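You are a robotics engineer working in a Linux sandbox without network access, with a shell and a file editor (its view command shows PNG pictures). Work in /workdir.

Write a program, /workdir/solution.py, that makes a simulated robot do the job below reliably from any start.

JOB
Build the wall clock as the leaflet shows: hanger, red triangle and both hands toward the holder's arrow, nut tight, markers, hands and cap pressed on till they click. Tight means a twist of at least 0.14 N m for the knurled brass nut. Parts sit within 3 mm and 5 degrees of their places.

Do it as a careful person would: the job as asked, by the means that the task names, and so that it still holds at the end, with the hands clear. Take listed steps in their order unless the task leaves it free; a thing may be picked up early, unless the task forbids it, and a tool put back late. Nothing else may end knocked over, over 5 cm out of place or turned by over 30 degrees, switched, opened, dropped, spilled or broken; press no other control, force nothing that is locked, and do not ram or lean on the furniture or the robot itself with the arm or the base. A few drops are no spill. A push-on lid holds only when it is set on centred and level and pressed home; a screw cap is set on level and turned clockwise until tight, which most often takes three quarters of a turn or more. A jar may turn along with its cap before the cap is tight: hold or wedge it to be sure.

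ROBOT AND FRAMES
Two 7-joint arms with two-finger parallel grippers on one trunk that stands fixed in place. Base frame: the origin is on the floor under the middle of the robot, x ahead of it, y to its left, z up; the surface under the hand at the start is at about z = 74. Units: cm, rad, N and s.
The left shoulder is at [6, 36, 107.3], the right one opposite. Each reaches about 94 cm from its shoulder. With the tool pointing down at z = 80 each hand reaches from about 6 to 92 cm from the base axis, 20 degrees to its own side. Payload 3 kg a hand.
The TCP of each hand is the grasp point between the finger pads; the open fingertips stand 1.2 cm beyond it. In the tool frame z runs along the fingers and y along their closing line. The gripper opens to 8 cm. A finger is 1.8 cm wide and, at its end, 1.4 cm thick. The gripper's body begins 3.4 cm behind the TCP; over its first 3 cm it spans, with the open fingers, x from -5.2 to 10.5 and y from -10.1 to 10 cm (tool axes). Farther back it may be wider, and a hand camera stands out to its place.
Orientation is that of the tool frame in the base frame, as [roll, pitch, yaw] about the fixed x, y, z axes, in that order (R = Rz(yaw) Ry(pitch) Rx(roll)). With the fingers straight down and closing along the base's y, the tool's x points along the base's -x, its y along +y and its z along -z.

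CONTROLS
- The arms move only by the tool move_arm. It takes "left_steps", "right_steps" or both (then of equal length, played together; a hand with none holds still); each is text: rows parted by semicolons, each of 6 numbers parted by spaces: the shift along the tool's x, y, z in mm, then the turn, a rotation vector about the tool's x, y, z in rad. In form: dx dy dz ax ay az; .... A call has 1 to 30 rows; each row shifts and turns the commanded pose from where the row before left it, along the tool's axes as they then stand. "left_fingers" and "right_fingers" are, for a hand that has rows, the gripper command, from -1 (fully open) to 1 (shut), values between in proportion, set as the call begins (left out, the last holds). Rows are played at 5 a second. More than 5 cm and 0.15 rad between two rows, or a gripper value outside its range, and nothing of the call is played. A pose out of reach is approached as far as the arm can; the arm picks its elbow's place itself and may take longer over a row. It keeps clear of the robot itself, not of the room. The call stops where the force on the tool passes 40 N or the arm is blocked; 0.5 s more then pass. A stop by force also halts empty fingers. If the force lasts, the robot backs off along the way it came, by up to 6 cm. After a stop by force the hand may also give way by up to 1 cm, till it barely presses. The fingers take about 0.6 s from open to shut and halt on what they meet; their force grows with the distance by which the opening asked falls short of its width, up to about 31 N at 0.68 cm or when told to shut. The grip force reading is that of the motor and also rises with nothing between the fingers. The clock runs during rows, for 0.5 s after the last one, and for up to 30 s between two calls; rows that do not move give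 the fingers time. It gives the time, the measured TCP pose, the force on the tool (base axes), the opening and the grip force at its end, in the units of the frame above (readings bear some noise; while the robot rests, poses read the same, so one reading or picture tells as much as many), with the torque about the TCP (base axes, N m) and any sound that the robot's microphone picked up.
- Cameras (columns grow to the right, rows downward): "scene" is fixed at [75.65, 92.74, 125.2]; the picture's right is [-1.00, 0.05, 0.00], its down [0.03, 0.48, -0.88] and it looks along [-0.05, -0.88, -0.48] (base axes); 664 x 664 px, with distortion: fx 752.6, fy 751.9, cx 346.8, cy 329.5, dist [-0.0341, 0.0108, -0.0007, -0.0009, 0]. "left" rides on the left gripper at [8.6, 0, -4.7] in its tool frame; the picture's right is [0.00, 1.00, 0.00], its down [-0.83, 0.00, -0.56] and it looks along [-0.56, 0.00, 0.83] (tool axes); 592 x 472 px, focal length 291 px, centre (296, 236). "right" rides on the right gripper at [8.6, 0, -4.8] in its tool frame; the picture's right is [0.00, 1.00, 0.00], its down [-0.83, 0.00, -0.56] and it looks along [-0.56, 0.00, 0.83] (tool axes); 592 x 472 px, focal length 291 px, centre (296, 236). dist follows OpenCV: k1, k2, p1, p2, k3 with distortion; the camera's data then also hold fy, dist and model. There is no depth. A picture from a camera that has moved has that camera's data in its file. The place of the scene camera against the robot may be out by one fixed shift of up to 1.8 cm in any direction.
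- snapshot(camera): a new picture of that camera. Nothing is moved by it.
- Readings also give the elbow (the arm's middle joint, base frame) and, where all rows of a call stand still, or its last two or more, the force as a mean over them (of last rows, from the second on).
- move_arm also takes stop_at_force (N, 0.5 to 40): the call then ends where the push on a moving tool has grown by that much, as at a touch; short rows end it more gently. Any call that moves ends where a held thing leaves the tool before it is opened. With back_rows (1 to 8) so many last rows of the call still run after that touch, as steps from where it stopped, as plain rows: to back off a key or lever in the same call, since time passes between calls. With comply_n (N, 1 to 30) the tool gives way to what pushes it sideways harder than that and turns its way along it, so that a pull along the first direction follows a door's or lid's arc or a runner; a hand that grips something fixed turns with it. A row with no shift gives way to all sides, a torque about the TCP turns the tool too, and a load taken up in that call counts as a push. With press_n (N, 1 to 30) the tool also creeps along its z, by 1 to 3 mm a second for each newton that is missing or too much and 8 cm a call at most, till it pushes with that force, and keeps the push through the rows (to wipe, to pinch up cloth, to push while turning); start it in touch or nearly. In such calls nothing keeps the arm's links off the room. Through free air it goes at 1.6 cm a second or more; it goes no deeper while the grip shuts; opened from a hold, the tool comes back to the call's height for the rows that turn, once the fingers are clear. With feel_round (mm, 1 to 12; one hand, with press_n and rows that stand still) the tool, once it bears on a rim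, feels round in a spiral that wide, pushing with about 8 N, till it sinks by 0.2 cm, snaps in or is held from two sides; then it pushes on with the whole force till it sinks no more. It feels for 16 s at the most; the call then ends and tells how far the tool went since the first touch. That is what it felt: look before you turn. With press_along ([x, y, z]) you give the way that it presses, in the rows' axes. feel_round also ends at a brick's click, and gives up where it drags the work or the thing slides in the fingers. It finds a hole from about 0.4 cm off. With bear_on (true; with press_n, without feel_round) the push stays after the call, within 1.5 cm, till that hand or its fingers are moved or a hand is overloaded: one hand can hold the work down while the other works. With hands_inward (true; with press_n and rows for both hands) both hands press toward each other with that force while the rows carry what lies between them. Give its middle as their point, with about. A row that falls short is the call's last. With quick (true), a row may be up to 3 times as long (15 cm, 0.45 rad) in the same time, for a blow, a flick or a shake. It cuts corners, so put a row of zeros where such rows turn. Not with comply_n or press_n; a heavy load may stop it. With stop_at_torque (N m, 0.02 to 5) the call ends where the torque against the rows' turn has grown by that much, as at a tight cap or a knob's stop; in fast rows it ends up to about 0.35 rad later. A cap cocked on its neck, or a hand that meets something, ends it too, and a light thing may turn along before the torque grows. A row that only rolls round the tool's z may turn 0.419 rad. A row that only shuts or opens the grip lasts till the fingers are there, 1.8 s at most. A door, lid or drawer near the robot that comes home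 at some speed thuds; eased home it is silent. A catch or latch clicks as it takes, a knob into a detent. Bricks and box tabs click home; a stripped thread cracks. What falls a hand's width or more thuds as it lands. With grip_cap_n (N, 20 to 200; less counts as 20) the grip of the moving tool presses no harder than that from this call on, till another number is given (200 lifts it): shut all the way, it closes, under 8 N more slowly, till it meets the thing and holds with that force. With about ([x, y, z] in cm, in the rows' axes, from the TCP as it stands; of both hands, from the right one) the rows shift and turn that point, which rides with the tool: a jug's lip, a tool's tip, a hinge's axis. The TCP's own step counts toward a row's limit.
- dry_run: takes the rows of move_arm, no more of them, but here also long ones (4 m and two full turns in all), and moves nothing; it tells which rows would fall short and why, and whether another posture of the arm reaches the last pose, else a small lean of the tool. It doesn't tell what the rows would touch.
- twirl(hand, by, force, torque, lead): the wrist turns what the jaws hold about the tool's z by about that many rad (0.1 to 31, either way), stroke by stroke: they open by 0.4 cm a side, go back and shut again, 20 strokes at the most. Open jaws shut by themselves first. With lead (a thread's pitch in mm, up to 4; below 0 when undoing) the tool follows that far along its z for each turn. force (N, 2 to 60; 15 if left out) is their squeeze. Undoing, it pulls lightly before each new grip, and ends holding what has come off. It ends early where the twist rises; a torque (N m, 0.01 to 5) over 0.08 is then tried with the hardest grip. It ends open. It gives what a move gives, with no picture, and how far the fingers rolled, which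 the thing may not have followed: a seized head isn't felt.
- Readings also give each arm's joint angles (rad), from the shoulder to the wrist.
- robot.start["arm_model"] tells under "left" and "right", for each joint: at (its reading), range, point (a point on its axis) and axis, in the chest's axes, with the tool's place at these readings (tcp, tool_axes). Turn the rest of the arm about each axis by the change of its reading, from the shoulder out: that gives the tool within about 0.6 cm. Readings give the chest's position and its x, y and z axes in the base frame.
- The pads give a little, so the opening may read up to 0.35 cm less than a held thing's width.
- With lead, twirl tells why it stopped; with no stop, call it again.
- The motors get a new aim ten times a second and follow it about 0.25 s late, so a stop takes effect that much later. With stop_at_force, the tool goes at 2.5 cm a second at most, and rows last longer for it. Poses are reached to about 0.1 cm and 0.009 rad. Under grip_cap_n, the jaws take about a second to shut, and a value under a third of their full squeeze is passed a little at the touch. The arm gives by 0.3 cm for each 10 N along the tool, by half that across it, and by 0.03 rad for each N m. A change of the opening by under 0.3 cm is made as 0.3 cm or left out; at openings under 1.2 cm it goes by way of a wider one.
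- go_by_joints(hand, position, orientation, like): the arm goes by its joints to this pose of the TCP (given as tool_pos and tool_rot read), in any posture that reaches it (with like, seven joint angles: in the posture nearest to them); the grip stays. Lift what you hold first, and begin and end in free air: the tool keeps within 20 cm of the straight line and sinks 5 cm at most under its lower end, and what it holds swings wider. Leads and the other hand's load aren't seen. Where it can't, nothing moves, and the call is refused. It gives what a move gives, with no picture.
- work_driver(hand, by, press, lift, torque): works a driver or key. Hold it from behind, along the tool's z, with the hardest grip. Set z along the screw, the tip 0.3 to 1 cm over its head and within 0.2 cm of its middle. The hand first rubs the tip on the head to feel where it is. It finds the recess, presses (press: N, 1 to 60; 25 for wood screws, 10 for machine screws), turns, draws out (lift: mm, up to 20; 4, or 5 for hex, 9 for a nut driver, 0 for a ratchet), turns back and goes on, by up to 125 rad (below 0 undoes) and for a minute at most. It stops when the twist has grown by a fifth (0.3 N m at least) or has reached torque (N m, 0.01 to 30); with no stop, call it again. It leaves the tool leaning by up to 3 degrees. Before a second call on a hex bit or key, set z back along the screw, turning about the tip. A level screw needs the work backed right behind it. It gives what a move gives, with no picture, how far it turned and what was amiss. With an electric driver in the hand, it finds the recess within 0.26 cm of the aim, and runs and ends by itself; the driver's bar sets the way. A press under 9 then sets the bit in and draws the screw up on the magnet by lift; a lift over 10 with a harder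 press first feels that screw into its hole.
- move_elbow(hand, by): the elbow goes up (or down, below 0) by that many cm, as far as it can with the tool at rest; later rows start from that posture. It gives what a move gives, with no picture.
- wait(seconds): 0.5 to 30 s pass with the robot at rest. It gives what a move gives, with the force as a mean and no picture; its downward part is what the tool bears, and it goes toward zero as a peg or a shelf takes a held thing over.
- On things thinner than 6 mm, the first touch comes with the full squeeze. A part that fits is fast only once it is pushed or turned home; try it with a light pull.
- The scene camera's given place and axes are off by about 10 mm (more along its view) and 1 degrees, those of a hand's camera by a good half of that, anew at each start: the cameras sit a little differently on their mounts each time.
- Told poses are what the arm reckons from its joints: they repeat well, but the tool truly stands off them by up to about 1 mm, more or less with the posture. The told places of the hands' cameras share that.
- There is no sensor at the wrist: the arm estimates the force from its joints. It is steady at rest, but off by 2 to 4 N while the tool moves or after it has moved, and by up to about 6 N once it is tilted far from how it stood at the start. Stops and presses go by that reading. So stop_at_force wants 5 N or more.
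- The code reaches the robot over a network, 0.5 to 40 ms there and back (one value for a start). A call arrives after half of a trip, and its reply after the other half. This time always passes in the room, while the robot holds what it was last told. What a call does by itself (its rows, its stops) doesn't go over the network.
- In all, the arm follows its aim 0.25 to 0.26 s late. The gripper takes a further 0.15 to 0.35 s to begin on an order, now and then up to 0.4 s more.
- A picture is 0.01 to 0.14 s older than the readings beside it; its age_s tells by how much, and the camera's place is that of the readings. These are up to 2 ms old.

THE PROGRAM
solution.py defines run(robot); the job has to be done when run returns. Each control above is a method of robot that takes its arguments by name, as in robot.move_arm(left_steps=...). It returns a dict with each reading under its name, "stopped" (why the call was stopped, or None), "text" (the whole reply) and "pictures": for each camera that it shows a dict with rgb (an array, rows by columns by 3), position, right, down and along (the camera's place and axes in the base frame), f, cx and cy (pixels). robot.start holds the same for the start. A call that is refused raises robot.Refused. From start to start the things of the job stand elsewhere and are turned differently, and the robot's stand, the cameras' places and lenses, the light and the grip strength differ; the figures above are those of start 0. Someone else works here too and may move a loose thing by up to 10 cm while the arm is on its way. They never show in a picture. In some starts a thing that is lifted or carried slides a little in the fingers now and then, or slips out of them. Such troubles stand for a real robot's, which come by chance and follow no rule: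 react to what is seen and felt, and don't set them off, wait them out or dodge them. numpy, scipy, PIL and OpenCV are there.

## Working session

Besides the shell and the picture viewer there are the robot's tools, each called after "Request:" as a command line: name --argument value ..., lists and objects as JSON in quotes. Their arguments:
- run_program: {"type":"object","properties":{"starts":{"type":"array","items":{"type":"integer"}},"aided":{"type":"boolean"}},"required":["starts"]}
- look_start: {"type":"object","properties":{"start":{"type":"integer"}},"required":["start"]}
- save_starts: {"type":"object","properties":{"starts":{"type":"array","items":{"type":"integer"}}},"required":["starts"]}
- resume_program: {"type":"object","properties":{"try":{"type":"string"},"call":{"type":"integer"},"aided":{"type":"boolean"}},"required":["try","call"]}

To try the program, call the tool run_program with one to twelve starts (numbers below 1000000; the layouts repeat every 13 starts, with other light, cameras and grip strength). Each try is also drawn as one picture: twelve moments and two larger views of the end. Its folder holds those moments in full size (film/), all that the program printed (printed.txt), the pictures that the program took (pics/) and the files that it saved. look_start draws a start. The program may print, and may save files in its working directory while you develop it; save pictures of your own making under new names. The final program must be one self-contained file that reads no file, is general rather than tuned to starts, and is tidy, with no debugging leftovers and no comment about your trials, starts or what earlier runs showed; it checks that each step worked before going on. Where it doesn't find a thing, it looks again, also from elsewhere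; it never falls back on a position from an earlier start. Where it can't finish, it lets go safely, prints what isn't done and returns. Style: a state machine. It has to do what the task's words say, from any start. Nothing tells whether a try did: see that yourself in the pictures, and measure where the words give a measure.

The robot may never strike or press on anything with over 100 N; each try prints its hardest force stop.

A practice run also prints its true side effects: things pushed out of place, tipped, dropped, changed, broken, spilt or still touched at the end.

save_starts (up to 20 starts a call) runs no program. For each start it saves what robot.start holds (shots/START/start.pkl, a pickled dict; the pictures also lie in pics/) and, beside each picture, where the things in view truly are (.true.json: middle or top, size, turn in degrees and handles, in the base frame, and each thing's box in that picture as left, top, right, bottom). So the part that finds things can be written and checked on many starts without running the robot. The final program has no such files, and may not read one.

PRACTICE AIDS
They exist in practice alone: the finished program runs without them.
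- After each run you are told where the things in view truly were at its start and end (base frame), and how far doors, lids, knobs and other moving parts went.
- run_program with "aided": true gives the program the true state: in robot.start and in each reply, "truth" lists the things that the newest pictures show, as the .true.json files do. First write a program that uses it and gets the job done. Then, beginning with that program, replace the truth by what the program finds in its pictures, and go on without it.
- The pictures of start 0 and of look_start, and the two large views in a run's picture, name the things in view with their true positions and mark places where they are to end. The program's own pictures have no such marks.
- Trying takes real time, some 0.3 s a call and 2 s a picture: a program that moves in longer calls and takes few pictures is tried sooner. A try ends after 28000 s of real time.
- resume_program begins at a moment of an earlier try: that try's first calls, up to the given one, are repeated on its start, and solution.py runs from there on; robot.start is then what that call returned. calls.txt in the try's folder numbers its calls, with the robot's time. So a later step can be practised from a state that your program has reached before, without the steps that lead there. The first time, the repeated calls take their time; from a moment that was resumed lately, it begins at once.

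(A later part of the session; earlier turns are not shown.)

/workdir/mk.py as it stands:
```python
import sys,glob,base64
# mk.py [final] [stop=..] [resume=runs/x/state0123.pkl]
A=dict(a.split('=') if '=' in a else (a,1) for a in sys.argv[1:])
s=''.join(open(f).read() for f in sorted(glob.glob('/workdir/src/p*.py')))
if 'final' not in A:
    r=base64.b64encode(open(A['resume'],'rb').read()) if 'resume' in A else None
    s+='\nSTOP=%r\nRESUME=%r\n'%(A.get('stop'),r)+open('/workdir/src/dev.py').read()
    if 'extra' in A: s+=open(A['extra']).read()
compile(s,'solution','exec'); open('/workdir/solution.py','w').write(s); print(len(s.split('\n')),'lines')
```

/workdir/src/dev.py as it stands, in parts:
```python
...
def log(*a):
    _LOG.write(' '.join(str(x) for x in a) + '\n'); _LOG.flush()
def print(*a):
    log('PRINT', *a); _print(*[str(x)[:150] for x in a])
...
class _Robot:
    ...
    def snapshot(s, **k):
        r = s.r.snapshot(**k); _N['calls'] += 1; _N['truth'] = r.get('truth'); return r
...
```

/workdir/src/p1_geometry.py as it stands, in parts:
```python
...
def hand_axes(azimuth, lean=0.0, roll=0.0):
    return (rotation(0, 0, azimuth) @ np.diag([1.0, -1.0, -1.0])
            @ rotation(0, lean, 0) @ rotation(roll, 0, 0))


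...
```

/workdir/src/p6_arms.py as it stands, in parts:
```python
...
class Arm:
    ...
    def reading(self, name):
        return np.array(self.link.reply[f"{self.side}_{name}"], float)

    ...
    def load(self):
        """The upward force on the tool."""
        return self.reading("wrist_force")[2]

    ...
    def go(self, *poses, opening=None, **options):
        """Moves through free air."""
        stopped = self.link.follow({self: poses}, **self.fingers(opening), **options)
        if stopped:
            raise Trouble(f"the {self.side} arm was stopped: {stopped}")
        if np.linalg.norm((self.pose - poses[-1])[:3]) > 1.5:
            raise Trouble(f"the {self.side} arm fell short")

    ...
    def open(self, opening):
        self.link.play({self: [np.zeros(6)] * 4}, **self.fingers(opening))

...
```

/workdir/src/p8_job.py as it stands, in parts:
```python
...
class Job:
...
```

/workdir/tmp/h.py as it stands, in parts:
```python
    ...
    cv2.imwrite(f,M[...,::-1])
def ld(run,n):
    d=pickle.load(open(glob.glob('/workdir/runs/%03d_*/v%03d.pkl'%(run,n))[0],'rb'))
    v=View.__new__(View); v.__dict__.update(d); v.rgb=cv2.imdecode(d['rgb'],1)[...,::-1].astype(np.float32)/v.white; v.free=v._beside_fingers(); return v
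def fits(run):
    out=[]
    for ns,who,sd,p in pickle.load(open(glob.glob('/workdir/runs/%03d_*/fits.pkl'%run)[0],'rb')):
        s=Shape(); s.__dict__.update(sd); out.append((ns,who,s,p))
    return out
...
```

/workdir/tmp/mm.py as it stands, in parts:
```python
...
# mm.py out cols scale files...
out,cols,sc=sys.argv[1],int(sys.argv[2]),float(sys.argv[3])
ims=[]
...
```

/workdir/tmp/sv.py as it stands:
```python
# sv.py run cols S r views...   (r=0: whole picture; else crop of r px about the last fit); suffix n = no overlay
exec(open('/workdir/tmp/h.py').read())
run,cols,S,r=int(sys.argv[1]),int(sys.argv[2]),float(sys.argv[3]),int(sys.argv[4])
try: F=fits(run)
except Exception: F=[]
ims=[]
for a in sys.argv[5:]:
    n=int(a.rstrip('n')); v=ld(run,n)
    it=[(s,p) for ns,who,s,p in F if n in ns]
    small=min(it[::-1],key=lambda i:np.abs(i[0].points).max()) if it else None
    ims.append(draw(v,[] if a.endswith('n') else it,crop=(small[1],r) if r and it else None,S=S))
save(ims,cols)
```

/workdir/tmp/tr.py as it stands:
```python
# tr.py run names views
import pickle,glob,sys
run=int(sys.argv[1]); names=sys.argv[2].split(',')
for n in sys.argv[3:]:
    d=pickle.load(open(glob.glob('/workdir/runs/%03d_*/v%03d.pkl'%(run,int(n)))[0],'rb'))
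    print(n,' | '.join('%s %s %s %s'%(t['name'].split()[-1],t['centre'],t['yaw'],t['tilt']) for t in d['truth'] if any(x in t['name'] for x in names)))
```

View /workdir/start0/pics/000_scene.png

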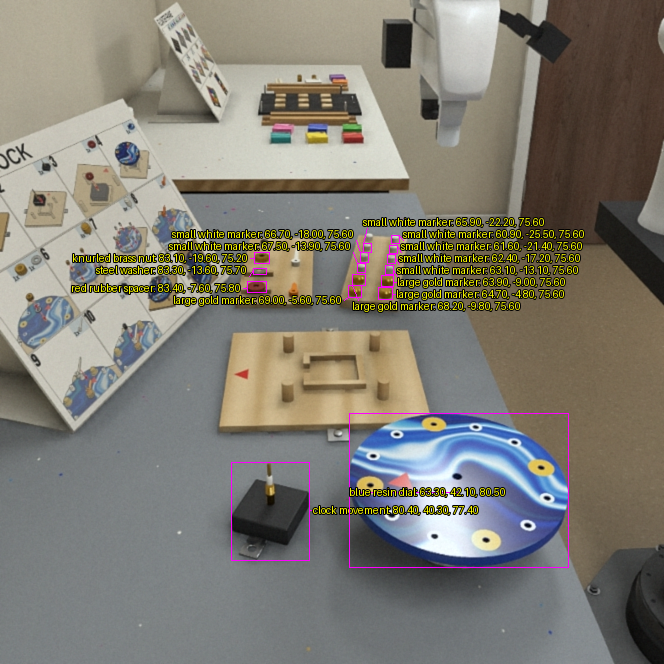

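```bash
cd /workdir && python - <<'E'
s=open('tmp/h.py').read()
s=s.replace("def ld(run,n):\n    d=pickle.load(open(glob.glob('/workdir/runs/%03d_*/v%03d.pkl'%(run,n))[0],'rb'))",
"def rdir(run):\n    a=str(run).split('.'); return sorted(glob.glob('/workdir/runs/%03d_%s'%(int(a[0]),'start'+a[1] if a[1:] else '*')))[0]\ndef ld(run,n):\n    d=pickle.load(open(rdir(run)+'/v%03d.pkl'%n,'rb'))")
s=s.replace("open(glob.glob('/workdir/runs/%03d_*/fits.pkl'%run)[0],'rb')","open(rdir(run)+'/fits.pkl','rb')")
open('tmp/h.py','w').write(s)
s=open('tmp/sv.py').read().replace("int(sys.argv[1]),int(sys.argv[2])","sys.argv[1],int(sys.argv[2])"); open('tmp/sv.py','w').write(s)
open('tmp/tr.py','w').write('''# tr.py run names views
import pickle,glob,sys
a=sys.argv[1].split('.'); D=sorted(glob.glob('/workdir/runs/%03d_%s'%(int(a[0]),'start'+a[1] if a[1:] else '*')))[0]; names=sys.argv[2].split(',')
for n in sys.argv[3:]:
    d=pickle.load(open(D+'/v%03d.pkl'%int(n),'rb'))
    print(n,' | '.join('%s %s %s %s'%(t['name'].split()[-1],t['centre'],t['yaw'],t['tilt']) for t in d['truth'] if any(x in t['name'] for x in names)))
''')
E
sed -n 905,1062p runs/027_start14/log.txt | cut -c1-175 | grep -v "^      err"
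```

```text
   #530 l 3 [76.93  8.14 80.72] F [-1.9  0.9  9.1] tz 0.08 op 0.0 32.9
   #531 l 3 [76.95  8.13 80.71] F [-3.3  1.5 12.3] tz 0.09 op 0.0 33.0
   #532 l 3 [76.96  8.13 80.7 ] F [-4.2  2.  14.1] tz 0.1 op 0.0 33.4
   #533 l 3 [76.92  8.13 80.61] F [-6.2  2.7 16.8] tz 0.13 op 0.0 32.7 HEARD snap
   #534 l 3 [76.85  8.18 81.11] F [-1.3  0.   0.4] tz 0.0 op 0.0 33.4
STATE pick_part hour hand call 534 t 838.6
   #535 l 16 [ 49.71  49.91 101.87] F [-1.   1.4  1.3] tz -0.08 op 0.0 33.2
   #536 r 12 [ 61.46  -9.99 109.09] F [ 2.  -2.3 -0.8] tz 0.07 op 8.0 0.1 right=-1.0
   LOOK v144 right [ 61.46  -9.99 109.09   0.11  34.49  -0.09]
   FIT find_board [144] [ 82.07 -17.73  74.66   0.     0.    82.83] d [ 0.06  0.03 -0.02  0.    0.   -1.17] 1.00 
   #538 r 12 [80.62 -7.56 81.08] F [ 0.9 -1.7 -0.4] tz 0.06 op 2.77 0.1 right=0.32
   LOOK v145 right [ 80.62  -7.56  81.08 -53.    20.23  -0.32]
   FIT find_part [145] [ 80.69  -7.67  74.66   0.     0.   -97.  ] d [-0.03  0.01  0.    0.    0.    5.  ] 0.91 
   #540 r 5 [80.67 -7.67 78.05] F [ 1.4 -0.7 -0.1] tz -0.03 op 2.77 0.1
   LOOK v146 right [ 80.67  -7.67  78.05 -53.23  20.     0.32]
   FIT pick_part [145, 146] [ 80.7   -7.69  74.69   0.     0.   -96.66] d [ 0.01 -0.01  0.03  0.    0.    0.34] 0.93 
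   #542 r 6 [80.73 -7.68 76.27] F [ 1.3 -1.5  2.7] tz 0.1 op 2.77 0.4 stop_at_force=10
   #543 r 8 [80.76 -7.6  76.41] F [ 1.  -0.4  5.6] tz 0.06 op 1.29 43.2 grip_cap_n=200 right=1.0
   #544 r 3 [80.71 -7.67 78.63] F [ 0.4 -1.7 -1. ] tz -0.02 op 1.29 43.5
STATE set_part hour hand call 544 t 855.6
   #545 r 17 [72.98 14.96 85.56] F [0.1 1.1 0.7] tz -0.08 op 1.29 42.9
   LOOK v147 right [72.98 14.96 85.56 43.03 20.11  0.09]
   FIT look [147] [73.04 15.03 83.84  0.28 -0.05  1.61] d [0.04 0.04 0.   0.   0.   2.13] 0.86 T nut [73.0, 15.0, 78.9] -124.0 0
   FIT sight_work [147] [73.26 15.22 78.25 -0.15  0.24 -0.03] d [ 0.24  0.2   0.07 -0.15  0.24  0.65] 0.88 T spacer [73.1, 15.0, 77.1] -54.0 0
   #547 r 5 [73.25 15.14 83.71] F [ 0.8 -0.4  1. ] tz -0.02 op 1.29 43.5
   LOOK v148 right [73.25 15.14 83.71 41.6  19.88  0.03]
   FIT look [148] [73.32 15.18 81.99  0.09  0.08  0.36] d [ 0.   -0.02  0.    0.    0.    0.2 ] 0.82 T spacer [73.1, 15.0, 77.1] -54.0 0
   FIT sight_work [148] [73.28 15.21 78.25 -0.19  0.28 -0.03] d [ 0.02 -0.    0.07 -0.19  0.28 -0.  ] 0.90 T spacer [73.1, 15.0, 77.1] -54.0 0
   #549 r 3 [73.2  15.23 83.5 ] F [ 1.  -1.3  1.5] tz 0.1 op 1.29 43.5
   #550 r 22 [73.2  15.23 83.22] F [ 0.5 -0.3  1.1] tz 0.07 op 1.29 43.1 stop_at_force=6 STOP stopped in row 8 (right hand): the force on the tool changed by as much as was as
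   #551 r 2 [73.21 15.23 83.6 ] F [ 1.6 -0.8 -0.4] tz 0.01 op 1.29 42.7
   LOOK v149 right [73.21 15.23 83.6  41.08 19.94 -0.03]
   FIT look [149] [73.25 15.28 81.88  0.08 -0.01 -0.09] d [-0.03  0.    0.    0.    0.    0.09] 0.81 T spacer [73.1, 15.0, 77.1] -54.0 0
   FIT sight_work [149] [73.29 15.21 78.24 -0.21  0.28 -0.04] d [ 0.    0.    0.07 -0.21  0.28 -0.  ] 0.90 T spacer [73.1, 15.0, 77.1] -54.0 0
   #553 r 3 [73.25 15.16 83.51] F [ 1.6 -1.  -0.6] tz 0.02 op 1.29 42.5
   #554 r 22 [73.17 15.09 81.69] F [0.8 0.1 0. ] tz 0.05 op 1.29 42.9 stop_at_force=6 STOP stopped in row 19 (right hand): the force on the tool changed by as much as was aske
   #555 r 2 [73.23 15.15 82.12] F [ 1.   0.2 -1.5] tz -0.04 op 1.29 43.1
   LOOK v150 right [73.23 15.15 82.12 41.08 19.94 -0.03]
   FIT look [150] [73.29 15.22 80.4   0.08 -0.01 -0.22] d [ 0.02  0.02  0.    0.    0.   -0.13] 0.78 T spacer [73.1, 15.0, 77.1] -54.0 0
   FIT sight_work [150] [73.3  15.26 78.24 -0.16  0.25  0.06] d [ 0.01  0.05  0.07 -0.16  0.25  0.1 ] 0.92 T spacer [73.1, 15.0, 77.1] -54.0 0
   #557 r 3 [73.29 15.17 82.01] F [-2.5 -1.1  0.5] tz -0.1 op 1.29 43.3
   #558 r 9 [73.28 15.14 81.82] F [-0.4 -1.1 -2.2] tz 0.06 op 1.29 42.8 stop_at_force=6 STOP stopped in row 7 (right hand): the force on the tool changed by as much as was ask
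   #559 r 2 [73.32 15.1  82.2 ] F [ 1.5 -0.4 -0.2] tz 0.0 op 1.29 42.6
   LOOK v151 right [73.32 15.1  82.2  41.08 19.88  0.02]
   FIT look [151] [73.35 15.16 80.48  0.08  0.07 -0.33] d [-0.02 -0.    0.    0.    0.   -0.13] 0.81 T spacer [73.1, 15.0, 77.1] -54.0 0
   FIT sight_work [151] [73.3  15.26 78.23 -0.18  0.26  0.29] d [ 0.   -0.01  0.06 -0.18  0.26  0.23] 0.91 T spacer [73.1, 15.0, 77.1] -54.0 0
   #561 r 3 [73.2  15.28 82.07] F [ 0.8 -1.6 -0.7] tz -0.12 op 1.29 43.6
   #562 r 10 [73.19 15.33 81.83] F [ 1.5 -1.3  1.4] tz 0.15 op 1.29 43.0 stop_at_force=6 STOP stopped in row 6 (right hand): the force on the tool changed by as much as was as
   #563 r 2 [73.29 15.29 82.17] F [ 0.2 -1.8 -0.4] tz -0.06 op 1.29 42.9
   LOOK v152 right [73.29 15.29 82.17 41.6  19.77 -0.03]
   FIT look [152] [73.33 15.32 80.45 -0.04  0.12  0.  ] d [ 0.01 -0.03  0.    0.    0.   -0.17] 0.79 T spacer [73.1, 15.1, 77.1] -54.0 0
   FIT sight_work [152] [73.33 15.35 78.25 -0.15  0.25  0.78] d [ 0.03  0.09  0.07 -0.15  0.25  0.49] 0.93 T spacer [73.1, 15.1, 77.1] -54.0 0
   #565 r 3 [73.17 15.25 82.08] F [0.3 0.2 0.1] tz -0.11 op 1.29 42.9
   #566 r 10 [73.27 15.24 81.82] F [1.5 0.3 0.7] tz 0.07 op 1.29 42.8 stop_at_force=6 STOP stopped in row 8 (right hand): the force on the tool changed by as much as was asked
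   #567 r 2 [73.25 15.27 82.22] F [ 0.7 -1.3 -1. ] tz -0.19 op 1.29 42.7
   LOOK v153 right [73.25 15.27 82.22 42.11 19.82 -0.02]
   FIT look [153] [73.34 15.34 80.5   0.01  0.09  0.28] d [ 0.05  0.03  0.    0.    0.   -0.24] 0.81 T spacer [73.1, 15.1, 77.1] -54.0 0
   FIT sight_work [153] [73.33 15.33 78.24 -0.17  0.25  0.78] d [ 0.   -0.02  0.06 -0.17  0.25  0.  ] 0.91 T spacer [73.1, 15.1, 77.1] -54.0 0
   #569 r 3 [73.17 15.26 82.12] F [ 0.1 -1.8 -0.1] tz -0.04 op 1.29 43.2
   #570 r 10 [73.16 15.31 81.82] F [ 0.7  0.3 -1.5] tz -0.14 op 1.29 43.5 stop_at_force=6 STOP stopped in row 8 (right hand): the force on the tool changed by as much as was a
   #571 r 2 [73.16 15.29 82.18] F [ 2.1 -0.1  0.3] tz -0.05 op 1.29 42.9
   LOOK v154 right [73.16 15.29 82.18 42.11 19.82 -0.02]
   FIT look [154] [73.23 15.35 80.46  0.01  0.09  0.3 ] d [-0.03 -0.01  0.    0.    0.    0.02] 0.84 T spacer [73.1, 15.1, 77.1] -54.0 0
   FIT sight_work [154] [73.34 15.35 78.24 -0.19  0.25  0.77] d [ 0.01  0.02  0.07 -0.19  0.25 -0.01] 0.92 T spacer [73.1, 15.1, 77.1] -54.0 0
   #573 r 3 [73.31 15.21 82.16] F [-0.3 -1.6 -0.7] tz 0.06 op 1.29 43.2
   #574 r 11 [73.3  15.21 81.83] F [-0.1 -1.7 -1.1] tz 0.03 op 1.29 43.1 stop_at_force=6 STOP stopped in row 8 (right hand): the force on the tool changed by as much as was as
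   #575 r 2 [73.33 15.2  82.24] F [ 0.4 -0.7 -0.4] tz -0.1 op 1.29 43.5
   LOOK v155 right [73.33 15.2  82.24 42.11 19.88 -0.02]
   FIT look [155] [73.37 15.25 80.52  0.05  0.04  0.19] d [-0.03 -0.    0.    0.    0.   -0.12] 0.84 T spacer [73.1, 15.1, 77.1] -54.0 0
   FIT sight_work [155] [73.31 15.34 78.22 -0.18  0.27  0.79] d [-0.03 -0.01  0.04 -0.18  0.27  0.02] 0.92 T spacer [73.1, 15.1, 77.1] -54.0 0
   #577 r 3 [73.29 15.28 82.05] F [-1.7 -4.3  0.6] tz 0.21 op 1.29 43.1
   #578 r 10 [73.24 15.32 81.9 ] F [ 0.4 -1.2 -0.5] tz -0.04 op 1.29 42.9 stop_at_force=6 STOP stopped in row 4 (right hand): the force on the tool changed by as much as was a
PRINT hour hand: the hour hand does not go on
   #579 r 3 [73.33 15.38 83.41] F [-0.5 -1.3 -0.7] tz -0.16 op 1.29 42.6
STATE set_part hour hand call 579 t 896.0
   #580 r 4 [73.27 15.28 85.27] F [ 1.6  0.4 -0.4] tz -0.04 op 1.29 43.6
   LOOK v156 right [73.27 15.28 85.27 42.   19.88  0.09]
   FIT look [156] [73.32 15.32 83.55  0.13  0.11  0.06] d [ 0.01 -0.02  0.    0.    0.   -0.06] 0.86 T spacer [73.1, 15.1, 77.1] -54.0 0
   FIT sight_work [156] [73.32 15.31 78.24 -0.17  0.27  0.81] d [ 0.01 -0.02  0.06 -0.17  0.27  0.02] 0.87 T spacer [73.1, 15.1, 77.1] -54.0 0
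   #582 r 4 [73.25 15.32 83.72] F [ 0.8 -0.7  0.8] tz 0.02 op 1.29 43.4
   LOOK v157 right [73.25 15.32 83.72 42.46 19.88  0.09]
   FIT look [157] [73.31 15.35 82.    0.13  0.12  0.62] d [ 0.01 -0.01  0.    0.    0.    0.1 ] 0.83 T spacer [73.1, 15.1, 77.1] -54.0 0
   FIT sight_work [157] [73.33 15.32 78.23 -0.2   0.28  0.79] d [ 0.01  0.    0.06 -0.2   0.28 -0.02] 0.91 T spacer [73.1, 15.1, 77.1] -54.0 0
   #584 r 3 [73.27 15.21 83.52] F [ 0.3 -1.   0.7] tz 0.17 op 1.29 42.9
   #585 r 22 [73.19 15.21 81.1 ] F [ 0.9 -1.2  1.7] tz 0.11 op 1.29 43.6 stop_at_force=6
   #586 r 3 [73.2  15.21 81.07] F [-0.9 -3.   6.4] tz 0.12 op 1.29 43.0
   #587 r 3 [73.2  15.21 81.07] F [-2.1 -3.7  8.2] tz 0.11 op 1.29 42.7
   #588 r 3 [73.2  15.21 81.06] F [-3.3 -4.8 11.3] tz 0.12 op 1.29 42.3
   #589 r 3 [73.2  15.21 81.05] F [-4.  -5.4 12.9] tz 0.12 op 1.29 43.0
   #590 r 3 [73.19 15.21 80.97] F [-6.9 -6.5 13.9] tz 0.15 op 1.29 42.9 HEARD snap
   #591 r 3 [73.19 15.22 80.97] F [-6.7 -5.5  8.4] tz 0.15 op 1.29 43.5
   #592 r 3 [73.19 15.22 80.97] F [-4.8 -3.9  4. ] tz 0.15 op 1.29 42.8
   #593 r 4 [73.19 15.22 80.97] F [ 0.4 -1.5 -0.1] tz 0.09 op 2.26 0.1 right=0.43
   #594 r 5 [73.25 15.23 85.44] F [-0.6 -1.  -0.1] tz 0.04 op 2.26 0.0
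STATE check_part hour hand call 594 t 916.8
   LOOK v158 right [73.25 15.23 85.44 42.06 19.88 -0.09]
   FIT sight_work [158] [73.31 15.3  78.22 -0.18  0.25  0.79] d [-0.01 -0.02  0.05 -0.18  0.25  0.  ] 0.87 T spacer [73.1, 15.1, 77.1] -54.0 0
   FIT check_part [158] [73.31 15.3  79.43 -0.    1.21 -1.  ] d [-0.01  0.    0.1  -0.    1.21 -1.38] 0.84 T spacer [73.1, 15.1, 77.1] -54.0 0
STATE pick_part minute hand call 595 t 916.8
   #596 r 12 [ 61.45  -9.99 109.09] F [ 1.2 -1.1 -0.3] tz -0.05 op 7.96 0.1 right=-1.0
   LOOK v159 right [ 61.45  -9.99 109.09   0.11  34.26   0.02]
   FIT find_board [159] [ 82.06 -17.79  74.66   0.     0.    82.86] d [ 0.02 -0.   -0.02  0.    0.   -1.14] 1.00 
   #598 r 12 [ 79.34 -18.58  81.21] F [ 1.5 -2.2 -0.1] tz 0.14 op 2.69 0.0 right=0.32
   LOOK v160 right [ 79.34 -18.58  81.21 -52.2   20.28   0.09]
   FIT find_part [160] [ 79.33 -18.6   74.66   0.     0.   -97.28] d [-0.01  0.02  0.    0.    0.    0.22] 0.96 
   #600 r 5 [ 79.24 -18.56  78.04] F [-0.4 -0.6 -2. ] tz 0.0 op 2.69 0.1
   LOOK v161 right [ 79.24 -18.56  78.04 -52.31  19.82   0.09]
   FIT pick_part [160, 161] [ 79.32 -18.6   74.66   0.     0.   -97.23] d [-0.   -0.    0.    0.    0.    0.06] 0.95 
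   #602 r 6 [ 79.4  -18.56  76.28] F [2.  0.  2.3] tz 0.15 op 2.69 0.1 stop_at_force=10
   #603 r 8 [ 79.42 -18.54  76.31] F [1.7 0.8 2.3] tz 0.04 op 1.29 43.0 grip_cap_n=200 right=1.0
   #604 r 3 [ 79.41 -18.55  78.66] F [ 1.6  0.  -0.8] tz 0.12 op 1.29 42.7
STATE set_part minute hand call 604 t 930.0
   #605 r 19 [73.31 15.28 85.22] F [ 1.5 -1.4 -1.2] tz 0.01 op 1.29 42.7
   LOOK v162 right [73.31 15.28 85.22 44.98 20.63  0.32]
   FIT look [162] [73.38 15.37 83.57  0.31 -0.01  0.95] d [0.08 0.09 0.   0.   0.   0.81] 0.81 T spacer [73.1, 15.1, 77.1] -54.0 0
   FIT sight_work [162] [73.3  15.35 78.24 -0.21  0.25  0.79] d [-0.01  0.05  0.07 -0.21  0.25 -0.  ] 0.90 T spacer [73.1, 15.1, 77.1] -54.0 0
   #607 r 4 [73.29 15.24 83.72] F [1.1 0.1 0.3] tz -0.03 op 1.29 42.8
   LOOK v163 right [73.29 15.24 83.72 44.63 20.23  0.09]
   FIT look [163] [73.35 15.31 82.07 -0.12  0.12  0.68] d [-0.01 -0.01  0.    0.    0.    0.15] 0.82 T spacer [73.1, 15.1, 77.1] -54.0 0
   FIT sight_work [163] [73.32 15.34 78.24 -0.18  0.26  0.79] d [ 0.02 -0.01  0.06 -0.18  0.26  0.01] 0.90 T spacer [73.1, 15.1, 77.1] -54.0 0
   #609 r 3 [73.26 15.25 83.42] F [ 0.8 -1.   0. ] tz 0.08 op 1.29 43.2
   #610 r 15 [73.28 15.33 83.12] F [ 0.9  0.7 -0.2] tz -0.05 op 1.29 42.7 stop_at_force=6 STOP stopped in row 9 (right hand): the force on the tool changed by as much as was a
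   #611 r 2 [73.27 15.32 83.49] F [ 0.8 -0.5 -1.2] tz -0.02 op 1.29 42.7
   LOOK v164 right [73.27 15.32 83.49 44.29 20.4  -0.21]
   FIT look [164] [73.33 15.37 81.84 -0.2  -0.19  0.26] d [-0.02 -0.01  0.    0.    0.    0.03] 0.83 T spacer [73.1, 15.1, 77.1] -54.0 0
   FIT sight_work [164] [73.31 15.35 78.25 -0.21  0.29  0.79] d [-0.02  0.01  0.07 -0.21  0.29 -0.  ] 0.91 T spacer [73.1, 15.1, 77.1] -54.0 0
   #613 r 3 [73.2  15.27 83.42] F [ 2.2  0.  -0.3] tz 0.03 op 1.29 43.1
   #614 r 15 [73.23 15.32 83.1 ] F [ 0.3 -0.7 -0.8] tz -0.01 op 1.29 42.7 stop_at_force=6 STOP stopped in row 8 (right hand): the force on the tool changed by as much as was a
   #615 r 2 [73.25 15.3  83.48] F [ 1.2 -1.1 -1.7] tz -0.05 op 1.29 42.9
   LOOK v165 right [73.25 15.3  83.48 44.29 20.4  -0.21]
   FIT look [165] [73.29 15.36 81.83 -0.2  -0.19  0.15] d [-0.02  0.01  0.    0.    0.   -0.1 ] 0.83 T spacer [73.1, 15.1, 77.1] -54.0 0
```

```bash
cd /workdir && sed -n 480,600p runs/027_start21/log.txt | cut -c1-150 | grep -v "^      err\|FIT"; echo; sed -n 88,112p runs/027_start16/log.txt | cut -c1-150| grep -v "^      err\|FIT"; cat runs/027_start21/printed.txt | head
```

```text
   #294 l 4 [80.67 14.7  83.45] F [1.5 2.3 1.7] tz -0.02 op 2.75 0.1
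STATE check_part gold marker at 12 o'clock call 294 t 479.4
   LOOK v093 left [ 80.67  14.7   83.45 -15.7   20.11   0.32]
   MOVED large gold marker [80.7, 14.7, 78.6] -47.0 0
STATE pick_part gold marker at 9 o'clock call 295 t 479.4
   #296 l 10 [63.66 -3.72 82.05] F [3.5 1.8 1.3] tz 0.11 op 3.17 0.0 left=0.2
   LOOK v094 left [ 63.66  -3.72  82.05 -34.49  20.    -0.21]
   #298 l 5 [63.71 -3.92 78.94] F [3.2 1.3 2.2] tz 0.11 op 3.17 0.1
   LOOK v095 left [ 63.71  -3.92  78.94 -34.49  20.    -0.21]
   #300 l 6 [63.7  -3.82 77.03] F [3.1 2.4 2.7] tz -0.03 op 3.17 0.0 stop_at_force=10
   #301 l 8 [63.7  -3.82 77.03] F [3.1 2.4 2.7] tz -0.03 op 1.75 30.1 grip_cap_n=200 left=1.0
   #302 l 3 [63.67 -3.83 79.55] F [2.4 1.3 1.5] tz 0.07 op 1.75 29.9
STATE set_part gold marker at 9 o'clock call 302 t 489.1
   #303 l 14 [67.21  5.99 85.44] F [3.2 1.8 2.7] tz 0.01 op 0.0 23.0 STOP stopped in row 6 (left hand): the held thing left the tool; the commanded po
PRINT gold marker at 9 o'clock: the left arm was stopped: stopped in row 6 (left hand): the held thing left the tool; the commanded pose is now the me
STATE pick_part gold marker at 9 o'clock call 303 t 490.6
   #304 l 8 [60.57 -9.17 82.06] F [2.  1.2 0.9] tz 0.09 op 3.2 0.1 left=0.2
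   LOOK v096 left [ 60.57  -9.17  82.06 -39.59  20.     0.09]
   MOVED large gold marker [69.5, 2.3, 75.0] 103.0 90
   #306 l 5 [60.66 -9.12 78.8 ] F [1.9 0.6 1.5] tz 0.05 op 3.2 0.0
   LOOK v097 left [ 60.66  -9.12  78.8  -39.59  20.     0.09]
   #308 l 6 [60.63 -9.1  77.07] F [2.8 1.2 1.2] tz 0.12 op 3.2 0.0 stop_at_force=10
   #309 l 8 [60.63 -9.1  77.07] F [2.8 1.1 1.1] tz 0.11 op 1.73 29.9 grip_cap_n=200 left=1.0
   #310 l 3 [60.62 -9.19 79.55] F [2.7 1.6 1.1] tz 0.09 op 1.73 29.6
STATE set_part gold marker at 9 o'clock call 310 t 499.6
   #311 l 15 [73.1  22.79 82.86] F [2.4 0.4 1.9] tz 0.14 op 1.73 30.0
   LOOK v098 left [ 73.1   22.79  82.86 -11.23  20.4    0.09]
   MOVED large gold marker [73.2, 22.8, 81.4] -45.0 1
   #313 l 4 [73.22 22.71 81.35] F [0.5 2.4 1.3] tz 0.01 op 1.73 29.8
   LOOK v099 left [ 73.22  22.71  81.35 -11.17  19.88   0.21]
   MOVED large gold marker [73.3, 22.7, 79.9] -45.0 0
   #315 l 3 [73.13 22.78 81.1 ] F [1.2 2.1 2. ] tz 0.03 op 1.73 29.7
   #316 l 9 [73.14 22.77 80.2 ] F [0.9 2.4 1.6] tz 0.1 op 1.69 29.7 stop_at_force=6
   #317 l 4 [73.14 22.77 80.2 ] F [2.  1.9 1.7] tz 0.1 op 2.79 0.0 left=0.3
   #318 l 4 [73.14 22.78 83.39] F [1.4 1.4 1.6] tz 0.12 op 2.79 0.1
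STATE check_part gold marker at 9 o'clock call 318 t 511.0
   LOOK v100 left [ 73.14  22.78  83.39 -11.12  20.11   0.03]
   MOVED large gold marker [73.2, 22.8, 78.6] -45.0 0
STATE pick_part gold marker at 6 o'clock call 319 t 511.0
   #320 l 13 [ 50.04  50.01 101.99] F [0.9 0.5 1.2] tz 0.09 op 2.79 0.0
   #321 r 14 [64.92 -7.83 81.97] F [ 1.1 -0.2  0.2] tz 0.28 op 3.26 0.1 right=0.2
   LOOK v101 right [64.92 -7.83 81.97 25.55 20.11  0.03]
   #323 r 5 [64.82 -7.84 78.81] F [0.2 1.7 1. ] tz 0.01 op 3.26 0.1
   LOOK v102 right [64.82 -7.84 78.81 25.67 20.11  0.03]
   #325 r 6 [64.93 -7.77 76.91] F [ 1.5  0.4 -0.5] tz 0.2 op 3.26 0.0 stop_at_force=10
   #326 r 8 [64.93 -7.77 76.91] F [ 1.4  0.2 -0.4] tz 0.21 op 1.78 29.4 grip_cap_n=200 right=1.0
   #327 r 3 [64.97 -7.79 79.38] F [1.3 0.2 0.6] tz -0.01 op 1.78 29.6
STATE set_part gold marker at 6 o'clock call 327 t 524.4
   #328 r 12 [65.19 15.31 82.83] F [0.9 2.  0.9] tz -0.02 op 1.78 30.3
   LOOK v103 right [65.19 15.31 82.83 40.79 19.88 -0.09]
   MOVED large gold marker [65.2, 15.2, 81.5] -58.0 0
   #330 r 5 [65.24 15.34 81.11] F [1.1 0.2 0. ] tz 0.19 op 1.78 30.1
   LOOK v104 right [65.24 15.34 81.11 40.68 20.34  0.09]
   MOVED large gold marker [65.2, 15.3, 79.8] -58.0 0
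   #332 r 3 [65.22 15.37 81.  ] F [ 0.9 -0.2  0.3] tz 0.22 op 1.78 29.4
   #333 r 10 [65.17 15.3  79.99] F [1.6 0.2 1.5] tz 0.18 op 1.78 30.2 stop_at_force=6
   #334 r 4 [65.17 15.3  79.99] F [1.6 0.2 1.6] tz 0.17 op 2.79 0.2 right=0.3
   #335 r 4 [65.2  15.35 83.27] F [ 0.1 -0.6 -1.3] tz 0.02 op 2.79 0.1
STATE check_part gold marker at 6 o'clock call 335 t 535.6
   LOOK v105 right [65.2  15.35 83.27 41.2  19.77 -0.09]
   MOVED large gold marker [65.1, 15.2, 78.6] -58.0 0
STATE pick_part gold marker at 3 o'clock call 336 t 535.6
   #337 r 11 [ 61.33 -10.02 109.04] F [ 0.2 -0.1  1.5] tz -0.06 op 7.99 0.0 right=-1.0
   LOOK v106 right [ 61.33 -10.02 109.04  -0.23  34.43   0.21]
   #339 r 6 [ 63.47 -24.01 109.2 ] F [ 0.8  1.  -1.4] tz 0.01 op 7.99 0.1 right=-1.0
   LOOK v107 right [ 63.47 -24.01 109.2    0.23  34.21  -0.32]
   #341 r 8 [ 57.48   2.05 109.15] F [ 1.4 -0.5  0.2] tz 0.01 op 7.99 0.1 right=-1.0
   LOOK v108 right [ 57.48   2.05 109.15  -0.29  34.72   0.21]
PRINT gold marker at 3 o'clock: the gold marker is not in sight
STATE pick_part gold marker at 3 o'clock call 342 t 542.7
   #343 r 5 [ 61.49  -9.99 109.09] F [ 1.6 -0.1 -1.1] tz 0.02 op 7.99 0.0 right=-1.0
   LOOK v109 right [ 61.49  -9.99 109.09   0.17  34.32   0.09]
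   #345 r 6 [ 63.44 -23.98 109.19] F [ 1.2 -0.9  0.3] tz 0.02 op 7.99 0.1 right=-1.0
   LOOK v110 right [ 63.44 -23.98 109.19   0.11  34.09  -0.32]
   #347 r 8 [ 57.49   2.03 109.1 ] F [0.7 0.3 0.6] tz 0.0 op 7.99 0.1 right=-1.0
   LOOK v111 right [ 57.49   2.03 109.1   -0.    34.38  -0.21]
PRINT gold marker at 3 o'clock: the gold marker is not in sight
STATE pick_part gold marker at 3 o'clock call 348 t 548.7
   #349 r 5 [ 61.42 -10.01 109.1 ] F [ 1.5 -1.5  1.6] tz 0.01 op 7.99 0.2 right=-1.0
   LOOK v112 right [ 61.42 -10.01 109.1   -0.29  34.61   0.44]
   #351 r 6 [ 63.49 -24.02 109.09] F [ 1.1 -0.6 -0.6] tz -0.07 op 7.99 0.1 right=-1.0
   LOOK v113 right [ 63.49 -24.02 109.09   0.06  34.43  -0.02]
   #353 r 8 [ 57.46   2.02 109.07] F [1.4 0.2 2.2] tz -0.03 op 7.99 0.0 right=-1.0
   LOOK v114 right [ 57.46   2.02 109.07   0.17  34.43  -0.09]

STATE pick_part red spacer call 68 t 103.8
   #69 l 12 [ 49.96  50.08 101.94] F [-0.7 -0.2 -1.7] tz -0.05 op 7.97 0.0
   #70 r 22 [ 61.24  -9.94 109.07] F [ 0.7  0.2 -1.3] tz -0.2 op 7.97 0.1 right=-1.0
   LOOK v030 right [ 61.24  -9.94 109.07   0.52  34.26  -0.49]
   #72 r 11 [84.51 -0.49 81.75] F [-0.5 -1.1  0.1] tz 0.04 op 4.08 0.1 right=-0.02
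   LOOK v031 right [84.51 -0.49 81.75 -2.98 32.2   0.61]
   #74 r 5 [84.49 -0.58 78.51] F [ 2.1 -0.1 -0.2] tz -0.09 op 4.08 0.1
   LOOK v032 right [84.49 -0.58 78.51 -3.21 32.09  0.02]
   #76 r 6 [84.46 -0.56 76.55] F [ 0.4  0.6 -1.3] tz -0.22 op 4.08 0.0 stop_at_force=10
   #77 r 8 [84.47 -0.56 76.68] F [0.9 0.1 1. ] tz -0.18 op 2.4 15.4 grip_cap_n=20 right=1.0
   #78 r 3 [84.45 -0.54 79.07] F [ 1.5 -1.   0.3] tz 0.05 op 2.4 15.4
STATE set_part red spacer call 78 t 121.6
   #79 r 11 [73.87 13.83 85.44] F [ 1.5  0.  -1.7] tz 0.19 op 1.28 0.0 STOP stopped in row 8 (right hand): the held thing left the tool; the commanded
PRINT red spacer: the right arm was stopped: stopped in row 8 (right hand): the held thing left the tool; the commanded pose is now the measured one
STATE pick_part red spacer call 79 t 123.5
   #80 r 11 [ 61.42  -9.98 109.21] F [0.  1.  0.1] tz -0.1 op 8.0 0.1 right=-1.0
   LOOK v033 right [ 61.42  -9.98 109.21  -0.23  34.61  -0.02]
   MOVED red rubber spacer [75.9, 9.7, 75.1] -73.0 180
   #82 r 6 [ 63.54 -24.   109.18] F [ 0.6 -0.1 -1.8] tz 0.06 op 8.0 0.1 right=-1.0
aligning the dial: the left arm fell short
gold marker at 9 o'clock: the left arm was stopped: stopped in row 6 (left hand): the held thing left the tool; the commanded pose is now the measured
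gold marker at 3 o'clock: the gold marker is not in sight
gold marker at 3 o'clock: the gold marker is not in sight
gold marker at 3 o'clock: the gold marker is not in sight
not done: gold marker at 3 o'clock, pressing the gold markers, white marker at 11 o'clock, white marker at 10 o'clock, white marker at 8 o'clock, whit
```

```bash
cd /workdir && sed -n 388,416p runs/027_start15/log.txt | cut -c1-170 | grep -v "^      err"; sed -n 486,512p runs/027_start15/log.txt | cut -c1-170; sed -n 158,172p runs/027_start18/log.txt | cut -c1-250
```

```text
   FIT sight_work [81] [72.99 14.83 78.4   0.03  0.04  1.52] d [-0.01 -0.01  0.1   0.03  0.04  0.66] 0.91 T nut [73.0, 14.9, 78.9] 14.0 0
   #236 l 5 [72.99 14.93 84.96] F [-0.6  0.5 -1.1] tz 0.17 op 3.22 0.0
STATE check_dial aligning the dial call 236 t 403.2
   #237 l 5 [73.19 14.82 90.49] F [1.  0.5 0.9] tz -0.04 op 3.22 0.0
   LOOK v082 left [73.19 14.82 90.49 11.   11.52 -0.09]
   FIT check_dial [82] [72.94 14.87 78.36  0.01 -0.06  1.54] d [-0.05  0.04 -0.04 -0.02 -0.1   0.02] 0.94 T spacer [72.9, 14.9, 77.1] -55.0 0
STATE turn_dial aligning the dial call 238 t 404.7
   #239 l 30 [75.58 21.38 90.13] F [-1.4  1.8 -0.9] tz -0.09 op 6.0 0.1 left=-0.5 SHORT left hand out of reach, approached as far as the arm can: row 22 (row 22: the arm 
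   #240 l 5 [75.56 21.3  90.22] F [-2.2  1.5 -2.8] tz 0.04 op 6.0 0.1 left=-0.5 SHORT left hand out of reach, approached as far as the arm can: row 1 (row 1: the arm is s
PRINT aligning the dial: the left arm fell short
STATE check_dial aligning the dial call 240 t 410.5
   #241 l 4 [72.71 15.   90.36] F [-2.7  2.5 -1.1] tz -0.05 op 6.0 0.1
   LOOK v083 left [ 72.71  15.    90.36 169.42  11.69   0.32]
   FIT check_dial [83] [72.92 14.84 78.33 -0.03  0.04  1.56] d [-0.02 -0.02  0.04 -0.03  0.04  0.02] 0.98 T spacer [72.9, 14.9, 77.1] -55.0 0
STATE turn_dial aligning the dial call 242 t 412.3
   #243 l 14 [77.11 24.62 81.61] F [-1.6  0.1 -0.2] tz 0.07 op 6.0 0.2 left=-0.5
   #244 l 5 [77.06 24.65 76.6 ] F [-0.1 -1.8 -0.5] tz -0.01 op 6.0 0.1
   #245 r 17 [68.63  4.69 81.4 ] F [ 1.6 -1.8 -1.3] tz -0.04 op 1.31 0.1 right=0.68
   #246 r 5 [68.53  4.74 76.5 ] F [-0.2 -2.3  0.2] tz 0.0 op 1.31 0.0
   LOOK v084 left [ 77.06  24.64  76.63 246.78  31.28   0.09]
   FIT dial_in_cradle [84] [72.96 14.86 78.43 -0.3   0.13  1.55] d [-0.02 -0.01  0.13 -0.3   0.13 -0.01] 1.00 T nut [73.0, 14.9, 78.9] 14.0 0
   LOOK v085 right [68.53  4.74 76.5  66.98 39.88 -0.02]
   FIT dial_in_cradle [85] [72.77 14.89 78.29  0.32 -0.02  1.53] d [ 0.03 -0.   -0.01  0.32 -0.02 -0.03] 0.97 T spacer [72.9, 14.9, 77.1] -55.0 0
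   #249 l 3 [76.89 24.79 76.63] F [-0.9  0.6 -0.9] tz 0.04 op 6.0 0.1
   #249 r 3 [68.86  4.61 76.51] F [ 1.6 -2.5 -0.2] tz 0.08 op 1.31 0.0
   #250 l 8 [76.59 24.03 76.5 ] F [-0.6  1.  -2. ] tz 0.05 op 6.0 0.1 stop_at_force=14 STOP stopped in row 5 (right hand): the force on the tool passed its limit at 40 N 
   #250 r 8 [69.17  5.33 76.42] F [ 0.1 -3.2 -0.4] tz 0.12 op 1.31 0.0 stop_at_force=14 STOP stopped in row 5 (right hand): the force on the tool passed its limit at 40 N
PRINT aligning the dial: the hands were stopped: stopped in row 5 (right hand): the force on the tool passed its limit at 40 N (the readings are from after the stop); the
   #251 l 4 [76.6  24.03 76.5 ] F [-0.5  1.4 -2.2] tz 0.06 op 3.5 0.0 left=0.12
   #302 l 3 [73.01 14.98 79.94] F [-2.1  2.9  0.3] tz 0.47 op 1.96 33.8
   #303 l 3 [72.98 14.98 79.94] F [-1.9  2.2  0. ] tz 0.52 op 2.02 36.1
   #304 l 4 [72.98 14.98 79.94] F [-0.3 -0.5  0.1] tz 0.16 op 3.22 0.2 left=0.2
   LOOK v094 left [72.98 14.98 79.94 -9.    0.11  0.38]
   FIT sight_work [94] [73.03 14.9  78.36  0.   -0.   -1.53] d [-0.02  0.07  0.06  0.   -0.   -0.88] 0.92 T spacer [73.0, 14.9, 77.1] -57.0 0
   #306 l 5 [72.99 14.9  84.97] F [-3.   0.1 -1.6] tz 0.01 op 3.22 0.2
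STATE pick_part gold marker at 12 o'clock call 306 t 522.2
   #307 l 14 [ 50.05  50.12 101.81] F [ 1.8  0.6 -0.3] tz 0.05 op 3.22 0.1
   #308 r 12 [ 61.57  -9.92 109.  ] F [-1.  -3.2 -0.5] tz 0.15 op 7.96 0.2 right=-1.0
   LOOK v095 right [ 61.57  -9.92 109.     0.11  34.38  -0.09]
   FIT find_board [95] [ 62.32 -10.99  75.3    0.     0.   -90.93] d [-0.15  0.11  0.06  0.    0.   -0.93] 1.00 
   #310 r 11 [ 49.86 -50.12 101.81] F [ 0.8 -0.5 -0.2] tz 0.09 op 7.96 0.1
   #311 l 15 [60.21 -0.44 81.83] F [ 2.   2.1 -1.6] tz 0.07 op 3.22 0.0 left=0.2
   LOOK v096 left [ 60.21  -0.44  81.83 -33.69  20.    -0.03]
   FIT find_part [96] [60.41 -0.46 75.45  0.    0.    0.  ] d [ 0.01 -0.02  0.    0.    0.    0.  ] 0.90 T marker [60.4, -0.5, 75.6] -91.0 0
   #313 l 4 [60.52 -0.59 79.02] F [-0.2  2.5 -0.1] tz 0.08 op 3.22 0.0
   LOOK v097 left [ 60.52  -0.59  79.02 -33.92  19.6    0.89]
   FIT pick_part [96, 97] [60.41 -0.47 75.45  0.    0.    0.  ] d [-0.   -0.01  0.    0.    0.    0.  ] 0.85 T marker [60.4, -0.5, 75.6] -91.0 0
   #315 l 6 [60.52 -0.59 79.03] F [-0.2  2.5 -0.1] tz 0.07 op 3.22 0.1 stop_at_force=10 SHORT left hand out of reach, approached as far as the arm can: row 1 (row 1: join
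      err [ 0.11 -0.12  1.93 -0.03 -0.46  0.89]
   #316 l 8 [60.52 -0.59 79.03] F [-0.2  2.5 -0.1] tz 0.08 op 0.0 28.9 grip_cap_n=200 left=1.0
   #317 l 3 [60.52 -0.58 81.53] F [ 0.7  0.1 -0.2] tz 0.02 op 0.0 28.4
PRINT gold marker at 12 o'clock: the gold marker is not in the fingers
   #318 l 4 [60.52 -0.58 81.53] F [ 0.7  0.2 -0.2] tz 0.0 op 3.5 0.0 left=0.12
   #319 l 6 [60.53 -0.56 87.53] F [-0.2  0.  -1.2] tz 0.19 op 3.5 0.1
STATE pick_part gold marker at 12 o'clock call 319 t 544.8
   #320 l 15 [ 49.9   49.93 101.85] F [ 1.5  0.6 -0.2] tz 0.07 op 3.5 0.1
STATE lift_dial dial call 101 t 153.9
   #102 r 19 [ 50.06 -50.06 101.82] F [0.4 1.2 2.6] tz -0.03 op 3.7 0.2
   #103 l 8 [ 59.41  34.01 109.03] F [0.7 1.1 0.1] tz -0.3 op 7.99 0.1 left=-1.0
   LOOK v040 left [ 59.41  34.01 109.03   0.    34.21   0.21]
   FIT find_dial [40] [ 64.36  39.23  80.85   0.04   0.07 -38.88] d [-0.01  0.01  0.05  0.04  0.07  1.62] 0.92 T dial [64.2, 39.2, 80.5] -129.0 0
   #105 l 14 [61.41 34.7  96.11] F [0.9 0.4 2.3] tz -0.05 op 7.99 0.1
   LOOK v041 left [61.41 34.7  96.11 90.24 34.21 -0.32]
   FIT find_dial [41] [ 64.2   39.25  80.84   0.15   0.03 -38.96] d [ 0.    0.02 -0.01  0.15  0.03  1.54] 0.98 T dial [64.2, 39.2, 80.5] -129.0 0
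   #107 l 19 [73.83 44.47 84.05] F [ 0.1 -1.   3.1] tz -0.27 op 5.97 0.0 left=-0.5
   #108 l 5 [73.78 44.54 79.02] F [1.  0.  1.2] tz -0.05 op 5.97 0.1
   #109 r 22 [54.25 33.12 90.09] F [-1.  -0.9 -0.6] tz -0.12 op 1.3 0.0 right=0.68 SHORT right hand out of reach, approached as far as the arm can: row 19 (row 19: the arm would meet the other arm; s
PRINT dial: the right arm fell short
   #110 l 11 [ 50.04  50.04 101.83] F [ 1.  -0.4  0.9] tz -0.08 op 5.97 0.1
   #111 r 21 [ 49.65 -50.02 101.9 ] F [-0.5  3.4  0.4] tz -0.08 op 1.3 0.0
PRINT not done: dial, washer, nut, running the nut down, aligning the dial, tightening the nut, gold marker at 12 o'clock, gold marker at 9 o'clock, gold marker at 6 o'clock, gold marker at 3 o'clock, pressing the gold markers, white marker at 11 o'c
```

```bash
cd /workdir && head -3 runs/027_start15/calls.txt | cut -c1-400; grep -h "^ *\(239\|250\|315\)[ :.]" runs/027_start15/calls.txt | cut -c1-600; grep -h "SHORT" runs/027_start*/log.txt | sed 's/.*SHORT//' | cut -c1-130 | sed 's/row [0-9]*/row/g' | sort | uniq -c; grep -c SHORT runs/027_start*/log.txt; python - <<'E'
import pickle
s=pickle.load(open('/workdir/shots/0/start.pkl','rb'))
m=s['arm_model']
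for h in m:
    print(h, m[h] if not isinstance(m[h],dict) else {k:v for k,v in m[h].items()})
E
```

```text
1 2.3 s move_arm
2 8.3 s move_arm
3 8.3 s snapshot
239 409.8 s move_arm
250 425.6 s move_arm
315 537.6 s move_arm
      3  left hand out of reach, approached as far as the arm can: row (row: joint 3, 7 at its end (1 is at the sho
      1  left hand out of reach, approached as far as the arm can: row (row: the arm is stretched; short by 0.3 c
      1  left hand out of reach, approached as far as the arm can: row (row: the arm is stretched; short by 0.4 c
      2  left hand out of reach, approached as far as the arm can: row (row: the arm is stretched; short by 0.4 cm 
      1  right hand out of reach, approached as far as the arm can: row (row: the arm would meet the other arm; s
runs/027_start14/log.txt:0
runs/027_start15/log.txt:5
runs/027_start16/log.txt:0
runs/027_start17/log.txt:0
runs/027_start18/log.txt:1
runs/027_start19/log.txt:0
runs/027_start20/log.txt:0
runs/027_start21/log.txt:2
left {'at': [0.11956, 0.12549, 0.07522, 1.88042, -0.0096, 1.13534, 0.19967], 'range': [[-2.86234, 2.86234], [-1.72788, 1.72788], [-2.86234, 2.86234], [0.10472, 3.03687], [-2.86234, 2.86234], [-0.57596, 3.12414], [-3.64774, 2.07694]], 'point': [[6.0, 36.0, 0.0], [6.0, 36.0, 0.0], [9.93, 35.53, 31.35], [17.96, 33.94, 30.32], [55.52, 26.47, 21.63], [55.52, 26.47, 21.63], [64.16, 24.72, 10.94]], 'axis': [[0.0, 0.0, -1.0], [0.1193, 0.9929, 0.0], [-0.1242, 0.0149, -0.9921], [0.193, 0.9812, -0.0094], [-0.8892, 0.1789, 0.4212], [0.197, 0.9804, -0.0006], [-0.0005, 0.0007, 1.0]], 'slides': [False, False, False, False, False, False, False], 'tcp': [64.16, 24.72, 0.94], 'tool_axes': [[-1.0, -0.0014, -0.0005], [-0.0014, 1.0, -0.0007], [0.0005, -0.0007, -1.0]]}
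right {'at': [0.18169, -0.12444, 0.08814, 2.29999, 0.01344, 0.96621, 0.26215], 'range': [[-2.86234, 2.86234], [-1.72788, 1.72788], [-2.86234, 2.86234], [0.10472, 3.03687], [-2.86234, 2.86234], [-0.57596, 3.12414], [-3.64774, 2.07694]], 'point': [[6.0, -36.0, 0.0], [6.0, -36.0, 0.0], [2.14, -36.71, 31.36], [10.03, -34.52, 32.38], [45.04, -25.03, 17.31], [45.04, -25.03, 17.31], [53.54, -22.76, 6.6]], 'axis': [[0.0, 0.0, 1.0], [-0.1808, 0.9835, 0.0], [-0.122, -0.0224, 0.9923], [-0.2659, 0.9639, -0.0109], [0.7944, 0.2127, -0.569], [-0.2585, 0.966, 0.0002], [-0.0007, 0.0, -1.0]], 'slides': [False, False, False, False, False, False, False], 'tcp': [53.53, -22.76, -3.4], 'tool_axes': [[-1.0, 0.0007, 0.0007], [0.0007, 1.0, 0.0], [-0.0007, 0.0, -1.0]]}
```

```bash
cd /workdir && cat > tmp/x2.py <<'E'

def run(robot):
    r=_Robot(robot); job=Job(r); a=job.left
    out=[]
    for pose in ([73,52,98,0,0,-0.55],[73,52,98,0,0,0.55],[72,52,98,1.57,-0.5,0],[72,52,98,3.14,0,0.5]):
        try: a.go(np.array(pose,float),opening=2,rest=3)
        except Trouble as e: log(e)
        p=r.snapshot(camera='scene')['pictures']['scene']; out.append((a.pose,p))
    pickle.dump(out,open('hand.pkl','wb'))
    log(a.reading('joint angles'))
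    from scipy.spatial.transform import Rotation as R
    t=job.link.reply['t']
    rep=r.go_by_joints(hand='left',position=[50,50,102],orientation=[float(x) for x in R.from_matrix(hand_axes(0.3)).as_euler('xyz')],like=[0,0,0,2.0,0,1.1,-2.8])
    log(rep['text'],t)
    rep=r.go_by_joints(hand='left',position=[50,50,102],orientation=[float(x) for x in R.from_matrix(hand_axes(0.3)).as_euler('xyz')],like=[1.0,0,-1.0,2.0,0,1.1,-2.8])
    log(rep['left_joint angles'],rep['left_elbow'],rep['t'])
    rep=r.dry_run(left_steps='300 0 0 0 0 0; 300 0 0 0 0 0'); log({k:v for k,v in rep.items() if k!='pictures'})
E
python mk.py extra=tmp/x2.py
```

```text
1583 lines
```

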